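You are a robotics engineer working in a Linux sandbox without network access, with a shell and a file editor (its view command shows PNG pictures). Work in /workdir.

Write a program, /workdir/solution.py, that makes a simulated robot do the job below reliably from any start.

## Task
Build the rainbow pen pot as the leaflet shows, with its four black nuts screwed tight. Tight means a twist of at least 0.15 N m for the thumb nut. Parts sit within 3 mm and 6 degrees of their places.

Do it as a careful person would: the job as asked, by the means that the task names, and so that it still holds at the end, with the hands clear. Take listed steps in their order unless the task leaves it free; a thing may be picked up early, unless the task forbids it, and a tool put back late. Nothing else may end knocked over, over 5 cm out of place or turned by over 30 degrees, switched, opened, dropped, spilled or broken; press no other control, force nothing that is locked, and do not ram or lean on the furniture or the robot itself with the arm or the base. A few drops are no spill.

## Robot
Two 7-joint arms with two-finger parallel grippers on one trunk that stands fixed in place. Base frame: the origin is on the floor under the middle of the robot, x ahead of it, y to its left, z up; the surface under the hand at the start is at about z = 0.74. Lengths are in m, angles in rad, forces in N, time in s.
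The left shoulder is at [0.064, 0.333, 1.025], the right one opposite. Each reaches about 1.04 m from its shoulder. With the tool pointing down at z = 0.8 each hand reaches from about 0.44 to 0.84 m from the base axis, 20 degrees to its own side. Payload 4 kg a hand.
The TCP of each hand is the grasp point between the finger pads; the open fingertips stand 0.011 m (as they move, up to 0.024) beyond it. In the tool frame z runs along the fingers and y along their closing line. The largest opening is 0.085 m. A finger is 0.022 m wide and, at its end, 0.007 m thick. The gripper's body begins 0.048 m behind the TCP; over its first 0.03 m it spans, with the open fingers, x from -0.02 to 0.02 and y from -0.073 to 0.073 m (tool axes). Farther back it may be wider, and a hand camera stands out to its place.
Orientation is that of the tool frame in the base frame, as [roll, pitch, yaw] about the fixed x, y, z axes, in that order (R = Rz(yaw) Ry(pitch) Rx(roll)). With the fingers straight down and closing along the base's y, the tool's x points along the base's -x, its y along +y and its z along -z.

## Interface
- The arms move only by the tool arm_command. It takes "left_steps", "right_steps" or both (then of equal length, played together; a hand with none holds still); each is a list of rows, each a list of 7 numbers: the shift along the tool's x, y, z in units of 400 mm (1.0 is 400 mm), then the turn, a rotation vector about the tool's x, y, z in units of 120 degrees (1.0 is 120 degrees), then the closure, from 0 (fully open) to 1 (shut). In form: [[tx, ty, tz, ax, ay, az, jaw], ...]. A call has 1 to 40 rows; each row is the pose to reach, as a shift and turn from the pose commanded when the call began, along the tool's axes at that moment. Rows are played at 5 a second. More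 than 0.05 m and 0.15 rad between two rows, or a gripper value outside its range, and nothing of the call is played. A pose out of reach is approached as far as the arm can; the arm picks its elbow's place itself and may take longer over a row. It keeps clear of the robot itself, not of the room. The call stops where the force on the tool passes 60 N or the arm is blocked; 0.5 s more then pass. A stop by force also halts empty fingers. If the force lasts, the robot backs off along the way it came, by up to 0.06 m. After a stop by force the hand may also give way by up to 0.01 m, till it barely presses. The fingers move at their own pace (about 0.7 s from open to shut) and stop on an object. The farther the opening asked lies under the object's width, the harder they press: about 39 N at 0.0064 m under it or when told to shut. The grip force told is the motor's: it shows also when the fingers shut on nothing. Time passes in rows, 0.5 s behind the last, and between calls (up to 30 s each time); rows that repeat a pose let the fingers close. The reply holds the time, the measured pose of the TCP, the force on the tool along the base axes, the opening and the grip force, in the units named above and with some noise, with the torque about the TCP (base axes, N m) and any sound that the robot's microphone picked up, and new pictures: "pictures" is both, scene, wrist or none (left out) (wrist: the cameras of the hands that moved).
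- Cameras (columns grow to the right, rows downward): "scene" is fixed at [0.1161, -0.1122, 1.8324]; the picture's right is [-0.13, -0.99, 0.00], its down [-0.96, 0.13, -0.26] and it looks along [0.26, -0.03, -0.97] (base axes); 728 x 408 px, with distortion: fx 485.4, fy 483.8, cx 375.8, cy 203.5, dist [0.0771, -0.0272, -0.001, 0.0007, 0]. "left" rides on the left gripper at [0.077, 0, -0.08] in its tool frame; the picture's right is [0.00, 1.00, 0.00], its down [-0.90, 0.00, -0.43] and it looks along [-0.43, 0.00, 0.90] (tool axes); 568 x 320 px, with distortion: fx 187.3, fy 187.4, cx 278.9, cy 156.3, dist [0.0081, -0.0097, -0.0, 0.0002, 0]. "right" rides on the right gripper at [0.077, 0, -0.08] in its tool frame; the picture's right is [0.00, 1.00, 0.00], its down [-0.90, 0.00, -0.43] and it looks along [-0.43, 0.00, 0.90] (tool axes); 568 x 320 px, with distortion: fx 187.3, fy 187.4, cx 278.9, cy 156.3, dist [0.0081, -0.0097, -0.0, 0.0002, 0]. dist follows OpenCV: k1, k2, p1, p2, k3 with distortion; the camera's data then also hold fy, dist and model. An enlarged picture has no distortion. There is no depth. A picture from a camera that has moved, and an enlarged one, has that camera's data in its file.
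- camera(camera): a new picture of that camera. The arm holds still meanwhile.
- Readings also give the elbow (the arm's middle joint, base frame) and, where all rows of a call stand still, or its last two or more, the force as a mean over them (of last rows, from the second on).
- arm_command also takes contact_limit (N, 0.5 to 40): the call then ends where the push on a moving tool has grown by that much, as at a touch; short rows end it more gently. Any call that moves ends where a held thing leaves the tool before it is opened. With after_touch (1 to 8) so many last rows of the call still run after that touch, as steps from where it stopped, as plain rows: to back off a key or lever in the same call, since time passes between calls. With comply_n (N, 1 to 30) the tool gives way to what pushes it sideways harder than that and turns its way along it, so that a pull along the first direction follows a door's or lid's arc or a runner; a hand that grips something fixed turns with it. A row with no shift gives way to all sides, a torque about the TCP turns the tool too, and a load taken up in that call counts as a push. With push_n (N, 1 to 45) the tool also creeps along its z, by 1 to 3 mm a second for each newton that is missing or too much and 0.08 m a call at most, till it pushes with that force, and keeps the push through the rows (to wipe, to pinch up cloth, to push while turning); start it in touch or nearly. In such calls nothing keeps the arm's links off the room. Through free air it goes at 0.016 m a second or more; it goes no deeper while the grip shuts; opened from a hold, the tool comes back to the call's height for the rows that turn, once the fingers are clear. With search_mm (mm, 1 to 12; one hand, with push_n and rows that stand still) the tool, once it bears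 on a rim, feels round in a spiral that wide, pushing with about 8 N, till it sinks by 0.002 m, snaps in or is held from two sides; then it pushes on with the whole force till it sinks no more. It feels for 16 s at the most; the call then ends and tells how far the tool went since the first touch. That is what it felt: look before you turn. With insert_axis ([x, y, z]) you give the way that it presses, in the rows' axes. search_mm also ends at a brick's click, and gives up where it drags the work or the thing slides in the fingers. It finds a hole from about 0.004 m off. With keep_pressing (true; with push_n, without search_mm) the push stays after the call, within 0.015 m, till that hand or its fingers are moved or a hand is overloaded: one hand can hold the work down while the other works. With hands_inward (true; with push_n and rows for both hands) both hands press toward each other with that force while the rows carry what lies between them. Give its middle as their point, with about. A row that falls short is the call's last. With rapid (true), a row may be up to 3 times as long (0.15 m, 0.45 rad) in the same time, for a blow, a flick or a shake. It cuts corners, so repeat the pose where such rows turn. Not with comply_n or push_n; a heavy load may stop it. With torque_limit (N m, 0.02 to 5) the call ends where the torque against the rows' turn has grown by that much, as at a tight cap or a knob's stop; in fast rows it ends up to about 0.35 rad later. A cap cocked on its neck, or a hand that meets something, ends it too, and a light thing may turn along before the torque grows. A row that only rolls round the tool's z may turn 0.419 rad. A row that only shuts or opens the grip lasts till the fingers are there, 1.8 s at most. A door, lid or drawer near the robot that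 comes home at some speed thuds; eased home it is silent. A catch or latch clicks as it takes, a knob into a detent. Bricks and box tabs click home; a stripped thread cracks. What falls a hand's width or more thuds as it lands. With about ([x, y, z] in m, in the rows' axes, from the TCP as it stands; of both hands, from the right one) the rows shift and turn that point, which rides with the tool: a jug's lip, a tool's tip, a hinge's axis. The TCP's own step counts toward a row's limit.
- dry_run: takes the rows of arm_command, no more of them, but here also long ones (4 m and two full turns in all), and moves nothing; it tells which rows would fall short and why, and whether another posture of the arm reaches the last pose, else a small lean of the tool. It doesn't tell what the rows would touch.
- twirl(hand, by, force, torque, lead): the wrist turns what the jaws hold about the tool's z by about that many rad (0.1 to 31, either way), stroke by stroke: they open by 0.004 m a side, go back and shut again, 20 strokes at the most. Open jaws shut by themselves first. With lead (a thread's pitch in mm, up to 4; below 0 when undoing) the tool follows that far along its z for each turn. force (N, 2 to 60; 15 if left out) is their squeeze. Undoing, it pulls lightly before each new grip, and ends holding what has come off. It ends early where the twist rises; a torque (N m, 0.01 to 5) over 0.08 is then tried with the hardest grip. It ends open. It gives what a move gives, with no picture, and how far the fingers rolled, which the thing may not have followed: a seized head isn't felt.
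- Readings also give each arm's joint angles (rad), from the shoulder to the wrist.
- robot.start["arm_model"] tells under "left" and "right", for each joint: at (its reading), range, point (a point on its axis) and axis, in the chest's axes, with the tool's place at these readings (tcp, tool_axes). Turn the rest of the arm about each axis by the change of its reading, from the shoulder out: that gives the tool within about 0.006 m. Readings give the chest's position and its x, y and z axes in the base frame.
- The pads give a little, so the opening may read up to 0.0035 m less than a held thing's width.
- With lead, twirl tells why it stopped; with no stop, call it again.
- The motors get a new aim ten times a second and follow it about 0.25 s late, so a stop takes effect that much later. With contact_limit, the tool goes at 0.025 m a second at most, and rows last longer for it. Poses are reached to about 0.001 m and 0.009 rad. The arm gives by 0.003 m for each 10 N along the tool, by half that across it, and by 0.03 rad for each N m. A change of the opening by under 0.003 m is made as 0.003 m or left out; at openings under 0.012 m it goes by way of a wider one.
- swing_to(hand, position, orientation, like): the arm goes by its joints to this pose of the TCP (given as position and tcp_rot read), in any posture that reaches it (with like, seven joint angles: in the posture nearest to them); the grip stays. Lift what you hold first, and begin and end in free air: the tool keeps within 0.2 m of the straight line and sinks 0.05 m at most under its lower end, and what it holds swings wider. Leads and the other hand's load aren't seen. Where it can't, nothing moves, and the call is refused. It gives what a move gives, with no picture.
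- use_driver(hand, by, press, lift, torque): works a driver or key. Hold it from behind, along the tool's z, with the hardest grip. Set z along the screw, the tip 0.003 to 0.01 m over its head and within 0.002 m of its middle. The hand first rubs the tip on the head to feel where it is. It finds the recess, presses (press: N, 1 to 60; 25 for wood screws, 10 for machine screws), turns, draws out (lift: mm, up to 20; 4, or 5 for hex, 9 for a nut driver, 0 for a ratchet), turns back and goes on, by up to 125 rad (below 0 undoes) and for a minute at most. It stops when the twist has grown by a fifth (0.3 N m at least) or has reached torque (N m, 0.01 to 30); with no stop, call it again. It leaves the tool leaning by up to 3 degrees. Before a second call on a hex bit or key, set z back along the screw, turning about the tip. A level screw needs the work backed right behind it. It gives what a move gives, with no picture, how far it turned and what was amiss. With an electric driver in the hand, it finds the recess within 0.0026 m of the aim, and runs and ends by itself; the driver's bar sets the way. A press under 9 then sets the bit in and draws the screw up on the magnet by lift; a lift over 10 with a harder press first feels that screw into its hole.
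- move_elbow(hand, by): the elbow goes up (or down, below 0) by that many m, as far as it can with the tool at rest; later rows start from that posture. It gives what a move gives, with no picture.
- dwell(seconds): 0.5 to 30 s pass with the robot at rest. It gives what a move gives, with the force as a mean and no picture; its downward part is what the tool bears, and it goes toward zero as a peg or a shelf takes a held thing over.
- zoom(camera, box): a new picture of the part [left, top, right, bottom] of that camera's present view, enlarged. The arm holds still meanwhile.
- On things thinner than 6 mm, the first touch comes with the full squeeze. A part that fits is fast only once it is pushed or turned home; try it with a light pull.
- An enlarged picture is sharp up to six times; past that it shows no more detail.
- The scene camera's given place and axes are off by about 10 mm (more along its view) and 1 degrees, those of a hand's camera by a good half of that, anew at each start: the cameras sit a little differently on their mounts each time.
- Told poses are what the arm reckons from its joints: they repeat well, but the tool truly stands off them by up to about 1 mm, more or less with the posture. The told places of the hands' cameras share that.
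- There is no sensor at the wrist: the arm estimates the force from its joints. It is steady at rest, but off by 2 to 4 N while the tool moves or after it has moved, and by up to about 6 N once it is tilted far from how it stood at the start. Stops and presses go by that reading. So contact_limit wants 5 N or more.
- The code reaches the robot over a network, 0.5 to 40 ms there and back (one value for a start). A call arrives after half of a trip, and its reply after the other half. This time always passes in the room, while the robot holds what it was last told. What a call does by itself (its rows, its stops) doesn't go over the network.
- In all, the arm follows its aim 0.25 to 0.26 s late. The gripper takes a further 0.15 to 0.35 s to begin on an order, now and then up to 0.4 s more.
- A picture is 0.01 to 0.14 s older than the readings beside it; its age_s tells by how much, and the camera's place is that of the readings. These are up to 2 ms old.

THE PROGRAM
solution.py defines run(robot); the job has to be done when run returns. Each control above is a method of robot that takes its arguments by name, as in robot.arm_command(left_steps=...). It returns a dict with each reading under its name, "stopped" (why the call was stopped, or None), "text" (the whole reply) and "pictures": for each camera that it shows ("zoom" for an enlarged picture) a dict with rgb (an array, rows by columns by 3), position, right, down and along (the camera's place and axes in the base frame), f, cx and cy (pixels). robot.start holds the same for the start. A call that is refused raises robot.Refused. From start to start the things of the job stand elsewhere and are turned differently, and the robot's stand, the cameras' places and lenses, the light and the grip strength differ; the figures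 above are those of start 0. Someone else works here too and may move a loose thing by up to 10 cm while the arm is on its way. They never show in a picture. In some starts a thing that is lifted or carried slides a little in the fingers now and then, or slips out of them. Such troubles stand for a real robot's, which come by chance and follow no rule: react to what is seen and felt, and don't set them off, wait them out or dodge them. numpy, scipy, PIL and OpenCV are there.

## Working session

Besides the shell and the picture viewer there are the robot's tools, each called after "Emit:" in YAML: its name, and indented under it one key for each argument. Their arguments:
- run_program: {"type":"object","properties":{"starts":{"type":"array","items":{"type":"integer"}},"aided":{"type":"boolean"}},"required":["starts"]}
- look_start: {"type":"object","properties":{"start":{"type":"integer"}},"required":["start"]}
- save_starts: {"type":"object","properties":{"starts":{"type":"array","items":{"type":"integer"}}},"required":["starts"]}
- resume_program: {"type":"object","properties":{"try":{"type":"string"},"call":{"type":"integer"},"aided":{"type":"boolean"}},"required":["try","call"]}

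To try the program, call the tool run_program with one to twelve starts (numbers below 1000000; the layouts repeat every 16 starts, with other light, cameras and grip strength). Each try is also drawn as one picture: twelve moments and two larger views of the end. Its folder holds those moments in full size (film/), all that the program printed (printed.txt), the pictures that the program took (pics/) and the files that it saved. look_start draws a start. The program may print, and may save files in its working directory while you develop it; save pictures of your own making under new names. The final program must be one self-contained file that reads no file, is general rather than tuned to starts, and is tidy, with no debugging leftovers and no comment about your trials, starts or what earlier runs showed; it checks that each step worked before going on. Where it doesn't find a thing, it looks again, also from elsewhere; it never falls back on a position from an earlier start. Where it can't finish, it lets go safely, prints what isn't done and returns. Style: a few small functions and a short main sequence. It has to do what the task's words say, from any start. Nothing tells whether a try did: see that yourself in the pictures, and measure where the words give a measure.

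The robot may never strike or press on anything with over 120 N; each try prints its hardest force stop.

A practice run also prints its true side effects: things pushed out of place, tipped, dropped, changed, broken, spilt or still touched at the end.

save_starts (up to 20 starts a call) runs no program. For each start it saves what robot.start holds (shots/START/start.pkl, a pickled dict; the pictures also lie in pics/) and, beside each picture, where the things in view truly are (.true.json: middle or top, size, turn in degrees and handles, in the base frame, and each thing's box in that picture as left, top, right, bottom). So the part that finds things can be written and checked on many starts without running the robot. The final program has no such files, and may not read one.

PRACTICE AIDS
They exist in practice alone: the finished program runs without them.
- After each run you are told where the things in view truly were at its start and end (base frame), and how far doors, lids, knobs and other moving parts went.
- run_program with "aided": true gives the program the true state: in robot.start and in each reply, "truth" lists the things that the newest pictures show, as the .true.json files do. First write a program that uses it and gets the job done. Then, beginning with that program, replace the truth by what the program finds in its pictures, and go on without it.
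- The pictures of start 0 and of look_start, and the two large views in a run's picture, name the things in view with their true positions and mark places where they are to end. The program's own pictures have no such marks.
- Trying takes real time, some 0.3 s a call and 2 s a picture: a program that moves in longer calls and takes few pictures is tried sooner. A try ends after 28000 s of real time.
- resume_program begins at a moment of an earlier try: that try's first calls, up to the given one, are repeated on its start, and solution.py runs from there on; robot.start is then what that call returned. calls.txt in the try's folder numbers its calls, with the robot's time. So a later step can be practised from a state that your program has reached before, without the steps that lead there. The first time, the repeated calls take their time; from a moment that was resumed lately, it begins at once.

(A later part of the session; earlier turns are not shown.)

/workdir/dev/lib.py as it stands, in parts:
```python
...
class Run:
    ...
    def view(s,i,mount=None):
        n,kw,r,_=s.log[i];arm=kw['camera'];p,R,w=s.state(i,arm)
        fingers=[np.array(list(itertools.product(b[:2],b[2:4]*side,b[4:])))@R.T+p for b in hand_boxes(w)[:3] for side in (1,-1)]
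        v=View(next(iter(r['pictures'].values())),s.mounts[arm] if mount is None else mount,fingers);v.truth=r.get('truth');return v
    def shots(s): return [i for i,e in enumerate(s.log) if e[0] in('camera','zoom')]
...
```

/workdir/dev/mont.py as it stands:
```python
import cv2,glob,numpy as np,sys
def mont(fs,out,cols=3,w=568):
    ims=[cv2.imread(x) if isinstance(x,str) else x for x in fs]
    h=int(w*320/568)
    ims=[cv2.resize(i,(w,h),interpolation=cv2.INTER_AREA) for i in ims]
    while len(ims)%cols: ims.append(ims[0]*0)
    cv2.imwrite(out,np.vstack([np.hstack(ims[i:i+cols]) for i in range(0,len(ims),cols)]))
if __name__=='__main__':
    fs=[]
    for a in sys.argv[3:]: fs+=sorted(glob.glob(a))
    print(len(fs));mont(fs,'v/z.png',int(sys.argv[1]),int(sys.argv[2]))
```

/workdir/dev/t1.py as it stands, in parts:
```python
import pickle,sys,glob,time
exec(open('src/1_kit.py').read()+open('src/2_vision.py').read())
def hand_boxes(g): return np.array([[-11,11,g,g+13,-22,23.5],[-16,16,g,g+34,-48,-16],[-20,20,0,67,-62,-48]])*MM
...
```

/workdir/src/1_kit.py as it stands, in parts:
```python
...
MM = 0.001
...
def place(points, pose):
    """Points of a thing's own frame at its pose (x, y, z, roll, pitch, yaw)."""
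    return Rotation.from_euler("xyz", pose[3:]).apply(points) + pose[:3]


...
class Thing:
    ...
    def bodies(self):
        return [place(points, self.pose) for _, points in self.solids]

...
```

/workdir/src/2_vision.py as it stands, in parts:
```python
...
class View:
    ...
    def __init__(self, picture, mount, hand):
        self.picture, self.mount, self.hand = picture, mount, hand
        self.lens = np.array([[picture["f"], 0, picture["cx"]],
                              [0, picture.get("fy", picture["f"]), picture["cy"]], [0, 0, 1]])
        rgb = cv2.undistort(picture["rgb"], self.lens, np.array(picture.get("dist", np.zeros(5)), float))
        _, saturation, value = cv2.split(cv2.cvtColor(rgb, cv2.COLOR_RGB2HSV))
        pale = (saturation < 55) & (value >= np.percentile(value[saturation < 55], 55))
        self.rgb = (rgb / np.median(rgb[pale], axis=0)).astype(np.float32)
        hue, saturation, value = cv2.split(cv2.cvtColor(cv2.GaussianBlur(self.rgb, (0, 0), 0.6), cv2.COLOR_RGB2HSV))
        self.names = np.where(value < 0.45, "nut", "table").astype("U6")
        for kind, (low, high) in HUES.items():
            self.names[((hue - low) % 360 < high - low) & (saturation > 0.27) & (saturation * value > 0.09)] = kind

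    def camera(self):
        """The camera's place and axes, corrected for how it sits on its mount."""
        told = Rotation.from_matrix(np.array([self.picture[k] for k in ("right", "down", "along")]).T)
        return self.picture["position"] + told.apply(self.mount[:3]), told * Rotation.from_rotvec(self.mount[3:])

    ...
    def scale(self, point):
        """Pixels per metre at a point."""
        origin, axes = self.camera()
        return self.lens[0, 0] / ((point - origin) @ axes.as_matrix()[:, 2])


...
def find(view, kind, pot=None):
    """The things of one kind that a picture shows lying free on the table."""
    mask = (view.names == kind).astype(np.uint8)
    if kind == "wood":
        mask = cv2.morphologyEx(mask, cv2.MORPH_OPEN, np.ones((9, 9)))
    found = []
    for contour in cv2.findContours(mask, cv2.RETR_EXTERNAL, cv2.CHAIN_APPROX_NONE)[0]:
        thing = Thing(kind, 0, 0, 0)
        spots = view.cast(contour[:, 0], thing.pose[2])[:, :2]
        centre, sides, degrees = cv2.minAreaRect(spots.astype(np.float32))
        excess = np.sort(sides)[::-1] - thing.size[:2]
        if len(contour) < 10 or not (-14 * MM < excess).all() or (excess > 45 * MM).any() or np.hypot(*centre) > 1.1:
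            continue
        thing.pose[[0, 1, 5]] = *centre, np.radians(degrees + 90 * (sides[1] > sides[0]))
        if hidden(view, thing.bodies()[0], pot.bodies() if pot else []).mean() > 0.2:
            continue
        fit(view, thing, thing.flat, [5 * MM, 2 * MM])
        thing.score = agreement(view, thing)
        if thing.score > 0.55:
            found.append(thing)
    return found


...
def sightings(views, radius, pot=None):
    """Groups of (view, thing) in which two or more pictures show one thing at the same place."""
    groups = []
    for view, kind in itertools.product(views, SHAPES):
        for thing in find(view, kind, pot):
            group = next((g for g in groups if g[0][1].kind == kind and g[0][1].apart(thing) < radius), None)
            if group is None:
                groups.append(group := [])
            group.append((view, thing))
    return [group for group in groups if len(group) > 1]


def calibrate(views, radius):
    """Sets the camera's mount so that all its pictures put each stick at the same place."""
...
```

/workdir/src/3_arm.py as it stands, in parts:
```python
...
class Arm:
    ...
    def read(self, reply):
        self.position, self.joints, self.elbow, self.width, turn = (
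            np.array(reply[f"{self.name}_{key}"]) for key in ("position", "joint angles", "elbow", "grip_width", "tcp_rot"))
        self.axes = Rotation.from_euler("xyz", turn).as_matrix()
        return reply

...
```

View /workdir/v/z.png

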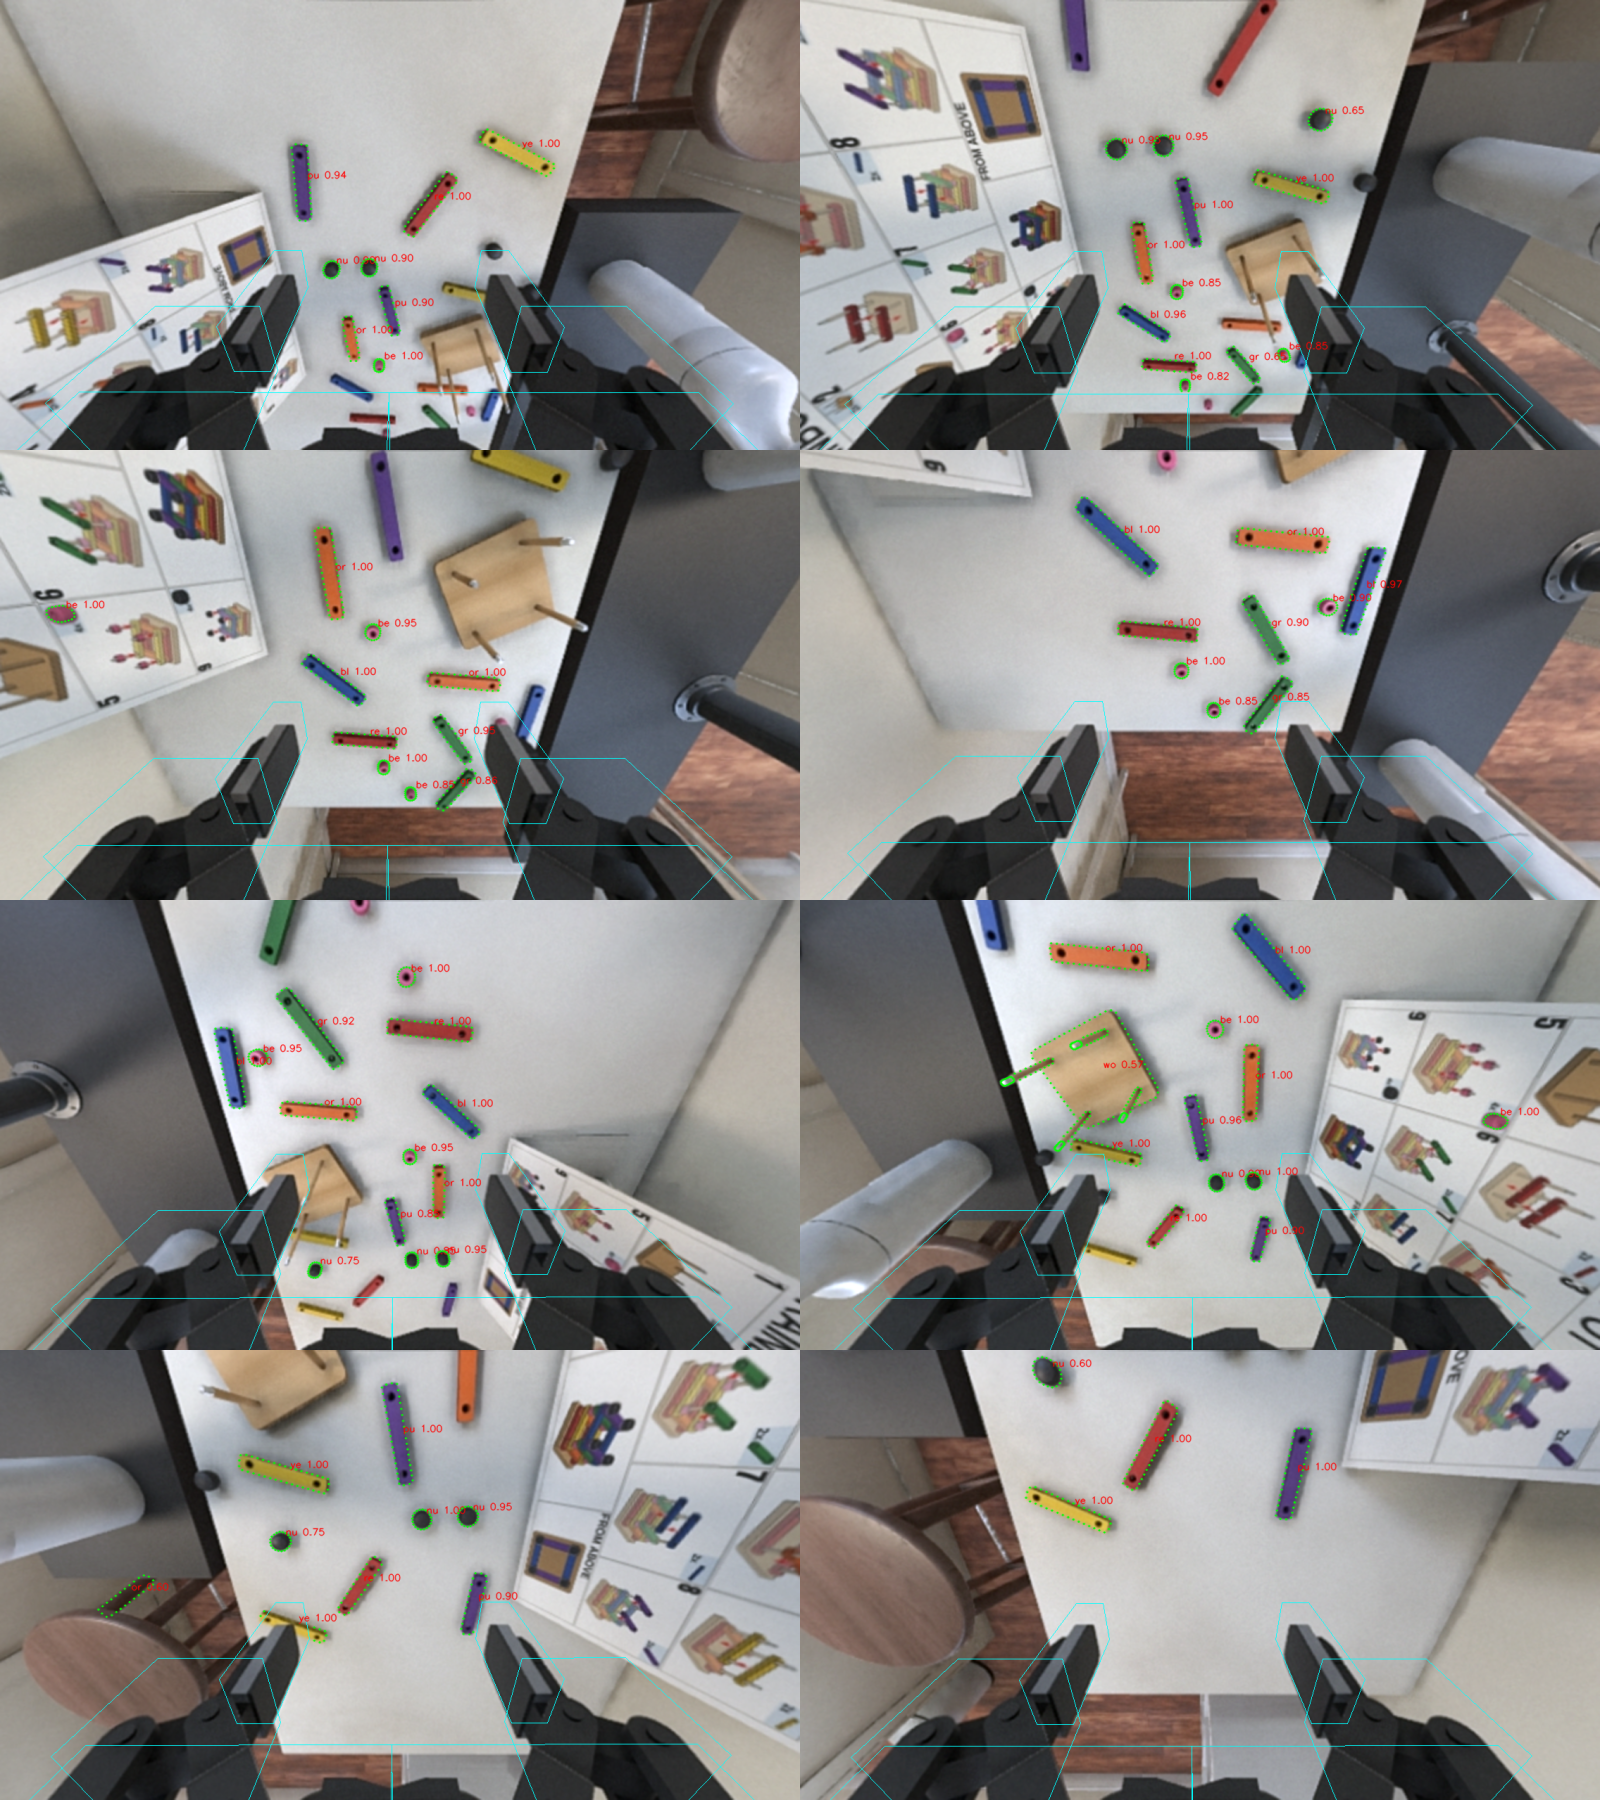

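```bash
cd /workdir; python3 - <<'E'
s=open('src/2_vision.py').read()
s=s.replace('''(saturation * value > 0.09)] = kind
''','''(saturation * value > 0.09)] = kind
        bright = cv2.morphologyEx(np.uint8((self.names == "table") & (value > 0.6)), cv2.MORPH_OPEN, np.ones((5, 5)))
        largest = max(cv2.findContours(bright, cv2.RETR_EXTERNAL, cv2.CHAIN_APPROX_SIMPLE)[0], key=cv2.contourArea)
        self.table = cv2.erode(cv2.fillConvexPoly(bright * 0, cv2.convexHull(largest), 1), np.ones((3, 3)))
''')
s=s.replace('mask = (view.names == kind).astype(np.uint8)','mask = (view.names == kind) * view.table')
s=s.replace('pot.bodies() if pot else []).mean() > 0.2:','pot.bodies() if pot else []).mean() > 0.3:').replace('if thing.score > 0.55:','if thing.score > 0.35:')
s=s.replace('''"""Groups of (view, thing) in which two or more pictures show one thing at the same place."""''','''"""Groups of (view, thing) in which pictures from well apart show one thing at the same place."""''')
s=s.replace("return [group for group in groups if len(group) > 1]","return [group for group in groups if np.ptp([view.camera()[0] for view, _ in group], axis=0).max() > 0.12]")
open('src/2_vision.py','w').write(s)
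E
cat > dev/sv.py <<'E'
import sys; sys.path.insert(0,'/workdir/dev')
from lib import *
def survey_views(name):
    d=glob.glob(f'/workdir/runs/{name}')[-1]
    r=Run(name);end=next(i for t,i,k in r.kept if t=='survey')
    r.mounts={'left':np.zeros(6),'right':np.zeros(6)}
    V={'left':[],'right':[]}
    for i in r.shots():
        if i<=end: V[r.log[i][1]['camera']].append(r.view(i))
    for a in V: calibrate(V[a],30*MM) and calibrate(V[a],8*MM)
    return r,V['left']+V['right']
if __name__=='__main__':
  for name in sys.argv[1:]:
    r,views=survey_views(name)
    truth={(o['name'],tuple(o['centre'])) for v in views for o in v.truth or []}
    out=[];worst=0
    for g in sightings(views,8*MM):
        t=max(g,key=lambda s:s[1].score*s[0].scale(s[1].pose[:3]))[1]
        e=min([np.linalg.norm(np.array(c[:2])-t.pose[:2]) for n,c in truth] or [0])
        if t.kind!='nut': worst=max(worst,e)
        out.append((t.kind,len(g),t))
    print(name,len(out),' '.join(f'{k[:2]}{n}' for k,n,t in sorted(out,key=lambda o:o[:2])),'worst %.1f'%(worst*1000),[(t.pose[:2].round(3).tolist(),round(float(t.score),2)) for k,n,t in out if t.score<.7])
E
python3 dev/sv.py 018_start16 013_start4
```

```text
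018_start16 21 be5 be6 be7 be9 bl4 bl8 gr5 gr8 nu3 nu6 nu7 nu7 or6 or7 pu5 pu8 re6 re8 wo6 ye4 ye4 worst 189.7 [([0.286, -0.398], 0.6), ([0.205, -0.314], 0.65), ([0.316, -0.173], 0.58)]
013_start4 21 be7 be7 be8 be8 bl7 bl8 gr5 gr7 nu4 nu4 nu6 nu7 or5 or7 pu4 pu7 re4 re6 wo7 ye4 ye6 worst 57.8 [([0.455, -0.23], 0.55)]
```

```bash
cd /workdir; wc -l src/*.py dev/*.py; cat src/1_kit.py src/2_vision.py
```

```text
   89 src/1_kit.py
  214 src/2_vision.py
  146 src/3_arm.py
  376 src/4_job.py
   47 dev/base0.py
   37 dev/base1.py
   26 dev/col.py
   18 dev/e1.py
   26 dev/e2.py
   27 dev/e3.py
   26 dev/e4.py
   32 dev/e5.py
   33 dev/e6.py
   17 dev/e7.py
   13 dev/e8.py
    9 dev/e9.py
   51 dev/fit0.py
   15 dev/g1.py
   35 dev/g2.py
   35 dev/g3.py
   23 dev/g4.py
   38 dev/lib.py
   40 dev/log.py
   11 dev/mont.py
   38 dev/n1.py
   60 dev/n2.py
   29 dev/p1.py
   11 dev/q1.py
   18 dev/resume.py
   18 dev/side.py
   15 dev/stat.py
   22 dev/sv.py
   26 dev/t1.py
   14 dev/t2.py
    9 dev/t3.py
   25 dev/tri.py
 1669 total
"""Builds the rainbow pen pot.

The right hand threads every part onto the posts. The left hand fetches what lies out of the
right one's reach and holds the pot while the nuts are tightened.
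"""
import itertools

import cv2
import numpy as np
from scipy.ndimage import gaussian_filter1d, map_coordinates
from scipy.optimize import least_squares
from scipy.spatial import Delaunay, cKDTree
from scipy.spatial.transform import Rotation

MM = 0.001
TABLE = 0.74
TRAVEL = 0.915          # TCP height at which a held part clears the pot
FINGERTIP = 23.5 * MM   # how far the nearly shut fingers reach past the TCP
TWIST = 0.3             # N m that each nut is tightened to
POST = 43 * MM          # the posts stand at (+-POST, +-POST) on the base

# The leaflet's layers from the bottom up: the kind of part and its places (x, y, yaw) on the base.
ALONG = [(0, POST, 0), (0, -POST, 0)]
ACROSS = [(POST, 0, np.pi / 2), (-POST, 0, np.pi / 2)]
CORNERS = [(POST, POST, 0), (POST, -POST, 0), (-POST, -POST, 0), (-POST, POST, 0)]
LAYERS = [("red", ALONG), ("orange", ACROSS), ("yellow", ALONG), ("bead", CORNERS),
          ("green", ACROSS), ("blue", ALONG), ("purple", ACROSS), ("nut", CORNERS)]
HUES = {"bead": (-50, -9), "red": (-9, 10), "orange": (10, 26), "wood": (26, 40), "yellow": (40, 75),
        "green": (90, 170), "blue": (195, 243), "purple": (243, 295)}


class Unfinished(Exception):
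    """The job cannot be carried further."""


def wrap(angle, period=2 * np.pi):
    return (angle + period / 2) % period - period / 2


def unit(angle):
    return np.array([np.cos(angle), np.sin(angle)])


def place(points, pose):
    """Points of a thing's own frame at its pose (x, y, z, roll, pitch, yaw)."""
    return Rotation.from_euler("xyz", pose[3:]).apply(points) + pose[:3]


def solid(length, width, height, corner, inset, taper):
    """Points round a centred, rounded block whose top and bottom are drawn in (sizes in mm)."""
    ways = unit((np.arange(24) + 0.5) * np.pi / 12).T
    centres = np.sign(ways) * [length / 2 - corner, width / 2 - corner]
    rings = [(inset, -height / 2), (0, taper - height / 2), (0, height / 2 - taper), (inset, height / 2)]
    return MM * np.vstack([np.c_[centres + ways * (corner - i), np.full(24, z)] for i, z in rings])


SHAPES = {kind: solid(112, 18, 12, 3, 0.5, 0.5) for kind, _ in LAYERS}
SHAPES.update(bead=solid(21, 21, 16, 10.5, 1.2, 3), nut=solid(26, 26, 19.5, 13, 2.2, 4.7),
              wood=solid(128, 128, 18, 8, 0.5, 0.5))


class Thing:
    """A rigid thing: convex solids, each of one colour, and the pose of their frame."""

    def __init__(self, kind, x, y, yaw):
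        self.kind = kind
        self.size = np.ptp(SHAPES[kind], axis=0)
        self.round = kind in ("bead", "nut")
        self.flat = [0, 1] if self.round else [0, 1, 5]     # the entries of the pose that show it shifted on a level
        self.pose = np.array([x, y, TABLE + self.size[2] / 2, 0, 0, yaw])
        self.solids = [(kind, SHAPES[kind])]
        if kind == "wood":
            for x, y, _ in CORNERS:
                self.solids += [("wood", solid(8, 8, 86, 4, 0.7, 0.7) + [x, y, 52 * MM]),
                                ("steel", solid(6, 6, 13, 3, 0.7, 0.7) + [x, y, 101.5 * MM])]

    def kinds(self):
        return np.array([kind for kind, _ in self.solids])

    def bodies(self):
        return [place(points, self.pose) for _, points in self.solids]

    def rims(self):
        """Close-set points along the top edge of each solid."""
        tops = np.array([points[-24:] for points in self.bodies()])
        return np.linspace(tops, np.roll(tops, 1, 1), 2 if self.round else 16, endpoint=False).reshape(-1, 3)

    def apart(self, other):
        return np.linalg.norm(self.pose[:2] - other.pose[:2])


# ---------------------------------------------------------------- seeing

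class View:
    """A white-balanced, undistorted picture with its camera and a colour name for each pixel."""

    def __init__(self, picture, mount, hand):
        self.picture, self.mount, self.hand = picture, mount, hand
        self.lens = np.array([[picture["f"], 0, picture["cx"]],
                              [0, picture.get("fy", picture["f"]), picture["cy"]], [0, 0, 1]])
        rgb = cv2.undistort(picture["rgb"], self.lens, np.array(picture.get("dist", np.zeros(5)), float))
        _, saturation, value = cv2.split(cv2.cvtColor(rgb, cv2.COLOR_RGB2HSV))
        pale = (saturation < 55) & (value >= np.percentile(value[saturation < 55], 55))
        self.rgb = (rgb / np.median(rgb[pale], axis=0)).astype(np.float32)
        hue, saturation, value = cv2.split(cv2.cvtColor(cv2.GaussianBlur(self.rgb, (0, 0), 0.6), cv2.COLOR_RGB2HSV))
        self.names = np.where(value < 0.45, "nut", "table").astype("U6")
        for kind, (low, high) in HUES.items():
            self.names[((hue - low) % 360 < high - low) & (saturation > 0.27) & (saturation * value > 0.09)] = kind
        bright = cv2.morphologyEx(np.uint8((self.names == "table") & (value > 0.6)), cv2.MORPH_OPEN, np.ones((5, 5)))
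        largest = max(cv2.findContours(bright, cv2.RETR_EXTERNAL, cv2.CHAIN_APPROX_SIMPLE)[0], key=cv2.contourArea)
        self.table = cv2.erode(cv2.fillConvexPoly(bright * 0, cv2.convexHull(largest), 1), np.ones((3, 3)))

    def camera(self):
        """The camera's place and axes, corrected for how it sits on its mount."""
        told = Rotation.from_matrix(np.array([self.picture[k] for k in ("right", "down", "along")]).T)
        return self.picture["position"] + told.apply(self.mount[:3]), told * Rotation.from_rotvec(self.mount[3:])

    def project(self, points):
        origin, axes = self.camera()
        pixels = (points - origin) @ axes.as_matrix() @ self.lens.T
        return pixels[..., :2] / np.maximum(pixels[..., 2:], MM)

    def rays(self, pixels):
        origin, axes = self.camera()
        return origin, axes.apply(np.c_[pixels, np.ones(len(pixels))] @ np.linalg.inv(self.lens).T)

    def cast(self, pixels, z):
        origin, rays = self.rays(pixels)
        return origin + rays * np.reshape((z - origin[2]) / np.minimum(rays[:, 2], -MM), (-1, 1))

    def name(self, pixels):
        limit = np.array(self.names.shape[::-1]) - 1
        column, row = np.clip(np.round(pixels), 0, limit).astype(int).T
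        return self.names[row, column].T

    def scale(self, point):
        """Pixels per metre at a point."""
        origin, axes = self.camera()
        return self.lens[0, 0] / ((point - origin) @ axes.as_matrix()[:, 2])


def hull(view, points):
    """Indices of the points that make up a solid's silhouette, and all the points' pixels."""
    pixels = view.project(points)
    return cv2.convexHull(pixels.astype(np.float32), returnPoints=False)[:, 0], pixels


def hidden(view, points, bodies, margin=2.0):
    """Which points lie outside the picture, or behind the fingers or one of the bodies."""
    pixels = view.project(points)
    found = ((pixels < margin) | (pixels > np.array(view.names.shape[::-1]) - 1 - margin)).any(1)
    for body in bodies + view.hand:
        corners, seen = hull(view, body)
        sides = np.roll(seen[corners], -1, 0) - seen[corners]
        outward = sides[:, ::-1] * [1, -1] / np.hypot(*sides.T)[:, None]
        outside = (pixels @ outward.T - (seen[corners] * outward).sum(1)).max(1)
        found |= (outside < margin) & (points[:, 2] < body[:, 2].max() - 0.2 * MM)
    return found


def outline(view, thing, others=()):
    """The visible silhouettes of a thing's solids: points in its frame, outward normals, solid numbers."""
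    bodies, samples = thing.bodies(), []
    for number, (_, points) in enumerate(thing.solids):
        corners, pixels = hull(view, bodies[number])
        corners = np.r_[corners, corners[0]]
        sides = np.diff(pixels[corners], axis=0)
        way = np.r_[0, np.cumsum(np.hypot(*sides.T))]
        stops = (np.arange(count := int(np.clip(way[-1] / 4, 20, 150))) + 0.5) * way[-1] / count
        spots = np.array([np.interp(stops, way, axis) for axis in points[corners].T]).T
        sides = sides[np.searchsorted(way, stops) - 1]
        rest = bodies[:number] + bodies[number + 1:] + [body for other in others for body in other.bodies()]
        shown = ~hidden(view, place(spots, thing.pose), rest)
        normals = sides[:, ::-1] * [1, -1] / np.hypot(*sides.T)[:, None]
        samples.append((spots[shown], normals[shown], np.full(shown.sum(), number)))
    return [np.concatenate(column) for column in zip(*samples)]


def edges(view, pixels, normals, kinds, reach, beyond):
    """The strongest change within reach pixels along each normal that ends this colour, and how clear it is."""
    steps = np.arange(-reach - 3, reach + 3.1, 0.25)
    lines = pixels[:, None] + steps[:, None] * normals[:, None]
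    colours = np.stack([map_coordinates(plane, [lines[..., 1], lines[..., 0]], order=1, mode="nearest")
                        for plane in cv2.split(view.rgb)], -1)
    tints = colours / (colours.sum(2, keepdims=True) + 0.1)
    change = (np.linalg.norm(gaussian_filter1d(colours, 3, axis=1, order=1), axis=2)
              * (np.linalg.norm(gaussian_filter1d(tints, 5, axis=1, order=1), axis=2) + 0.001)
              * np.where(view.name(lines + beyond * normals[:, None]) == kinds[:, None], 0.1, 1))[:, 12:-12]
    weights = (change / (change.max(1, keepdims=True) + 1e-12)) ** 8
    weights *= abs(np.arange(change.shape[1]) - change.argmax(1)[:, None]) <= 4
    shift = weights @ steps[12:-12] / (weights.sum(1) + 1e-12)
    return pixels + shift[:, None] * normals, np.minimum(1, np.sqrt(change.max(1) / 1e-4))


def fit(view, thing, free, reaches, others=()):
    """Moves the free entries of a thing's pose till its silhouettes lie on the picture's edges."""
    for reach in reaches:
        points, normals, numbers = outline(view, thing, others)
        if len(points) < 10:
            return
        scale = view.scale(thing.pose[:3])
        reach = max(1.5, reach * scale)
        found, weights = edges(view, view.project(place(points, thing.pose)), normals, thing.kinds()[numbers],
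                               reach, 1 + 2 * MM * scale)
        moves = np.diag([MM, MM, MM, 0.02, 0.02, 0.02])[free]

        def misfit(step):
            pixels = view.project(place(points, thing.pose + step @ moves))
            return np.r_[((pixels - found) * normals).sum(1) * weights, 0.05 * step]

        thing.pose += least_squares(misfit, np.zeros(len(free)), loss="cauchy", f_scale=max(0.6, reach / 6)).x @ moves


def agreement(view, thing, others=(), last=False):
    """The share of the visible silhouettes (or of the last solid's) with their own colour inside only."""
    points, normals, numbers = outline(view, thing, others)
    pixels, kinds = view.project(place(points, thing.pose)), thing.kinds()[numbers]
    step = normals * max(1.3, 2.2 * MM * view.scale(thing.pose[:3]))
    good = (view.name(pixels - step) == kinds) & (view.name(pixels + 1.5 * step) != kinds)
    good = good[numbers == len(thing.solids) - 1 if last else kinds != "steel"]
    return good.mean() if len(good) >= 8 else 0


def find(view, kind, pot=None):
    """The things of one kind that a picture shows lying free on the table."""
    mask = (view.names == kind) * view.table
    if kind == "wood":
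        mask = cv2.morphologyEx(mask, cv2.MORPH_OPEN, np.ones((9, 9)))
    found = []
    for contour in cv2.findContours(mask, cv2.RETR_EXTERNAL, cv2.CHAIN_APPROX_NONE)[0]:
        thing = Thing(kind, 0, 0, 0)
        spots = view.cast(contour[:, 0], thing.pose[2])[:, :2]
        centre, sides, degrees = cv2.minAreaRect(spots.astype(np.float32))
        excess = np.sort(sides)[::-1] - thing.size[:2]
        if len(contour) < 10 or not (-14 * MM < excess).all() or (excess > 45 * MM).any() or np.hypot(*centre) > 1.1:
            continue
        thing.pose[[0, 1, 5]] = *centre, np.radians(degrees + 90 * (sides[1] > sides[0]))
        if hidden(view, thing.bodies()[0], pot.bodies() if pot else []).mean() > 0.3:
            continue
        fit(view, thing, thing.flat, [5 * MM, 2 * MM])
        thing.score = agreement(view, thing)
        if thing.score > 0.35:
            found.append(thing)
    return found


def search(view, pot):
    """Moves the pot's pose to where, within 12 cm, the picture matches its colours best."""
    points, normals, numbers = (column[::3] for column in outline(view, pot))
    points = place(points, pot.pose)
    inner = view.cast(view.project(points) - normals * 4 * MM * view.scale(pot.pose[:3]), points[:, 2]) - pot.pose[:3]
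    spots, best = pot.pose[:3] + np.mgrid[-0.12:0.12:0.005, -0.12:0.12:0.005, 0:1].reshape(3, -1).T, []
    for turn in np.arange(-1.5, 1.5, 0.1):
        names = view.name(view.project(Rotation.from_euler("z", turn).apply(inner) + spots[:, None]))
        scores = (names == pot.kinds()[numbers]).mean(1) - abs(turn) / 20
        best.append((scores.max(), np.r_[spots[scores.argmax()], 0, 0, pot.pose[5] + turn]))
    pot.pose = max(best, key=lambda choice: choice[0])[1]


def sightings(views, radius, pot=None):
    """Groups of (view, thing) in which pictures from well apart show one thing at the same place."""
    groups = []
    for view, kind in itertools.product(views, SHAPES):
        for thing in find(view, kind, pot):
            group = next((g for g in groups if g[0][1].kind == kind and g[0][1].apart(thing) < radius), None)
            if group is None:
                groups.append(group := [])
            group.append((view, thing))
    return [group for group in groups if np.ptp([view.camera()[0] for view, _ in group], axis=0).max() > 0.12]


def calibrate(views, radius):
    """Sets the camera's mount so that all its pictures put each stick at the same place."""
    sticks = [[(view, view.project(thing.pose[None, :3])) for view, thing in group]
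              for group in sightings(views, radius) if group[0][1].size[2] < 13 * MM]
    sizes = np.repeat([6 * MM, 0.01], 3)

    def scatter(offset):
        views[0].mount[:] = offset * sizes
        spots = [np.array([view.cast(pixel, TABLE + 6 * MM)[0, :2] for view, pixel in stick]) for stick in sticks]
        return np.concatenate([(spot - spot.mean(0)).ravel() / MM for spot in spots] + [0.5 * offset])

    scatter(least_squares(scatter, views[0].mount / sizes, loss="soft_l1").x)
    return len(sticks) >= 3


def tall_points(views):
    """Points on whatever stands high on the table, triangulated between successive pictures."""
    sift = cv2.SIFT_create(contrastThreshold=0.02)
    marks = [sift.detectAndCompute(np.uint8(np.clip(view.rgb.mean(2) * 200, 0, 255)), None) for view in views]
    points = [np.zeros((0, 3))]
    for i in range(len(views) - 1):
        pairs = [best for best, second in cv2.BFMatcher().knnMatch(marks[i][1], marks[i + 1][1], 2)
                 if best.distance < 0.75 * second.distance]
        a, u = views[i].rays(np.reshape([marks[i][0][pair.queryIdx].pt for pair in pairs], (-1, 2)))
        b, v = views[i + 1].rays(np.reshape([marks[i + 1][0][pair.trainIdx].pt for pair in pairs], (-1, 2)))
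        across = np.cross(u, v)
        size = np.linalg.norm(across, axis=1) + 1e-9
        depth = (np.cross(b - a, v) * across).sum(1) / size ** 2
        points.append((a + u * depth[:, None])[(abs(across @ (b - a)) / size < 3 * MM) & (depth > 0.1) & (depth < 0.7)])
    points = np.vstack(points)
    points = points[points[:, 2] > TABLE + 30 * MM]
    return points[cKDTree(points).query_ball_point(points, 50 * MM, return_length=True) >= 6]
```

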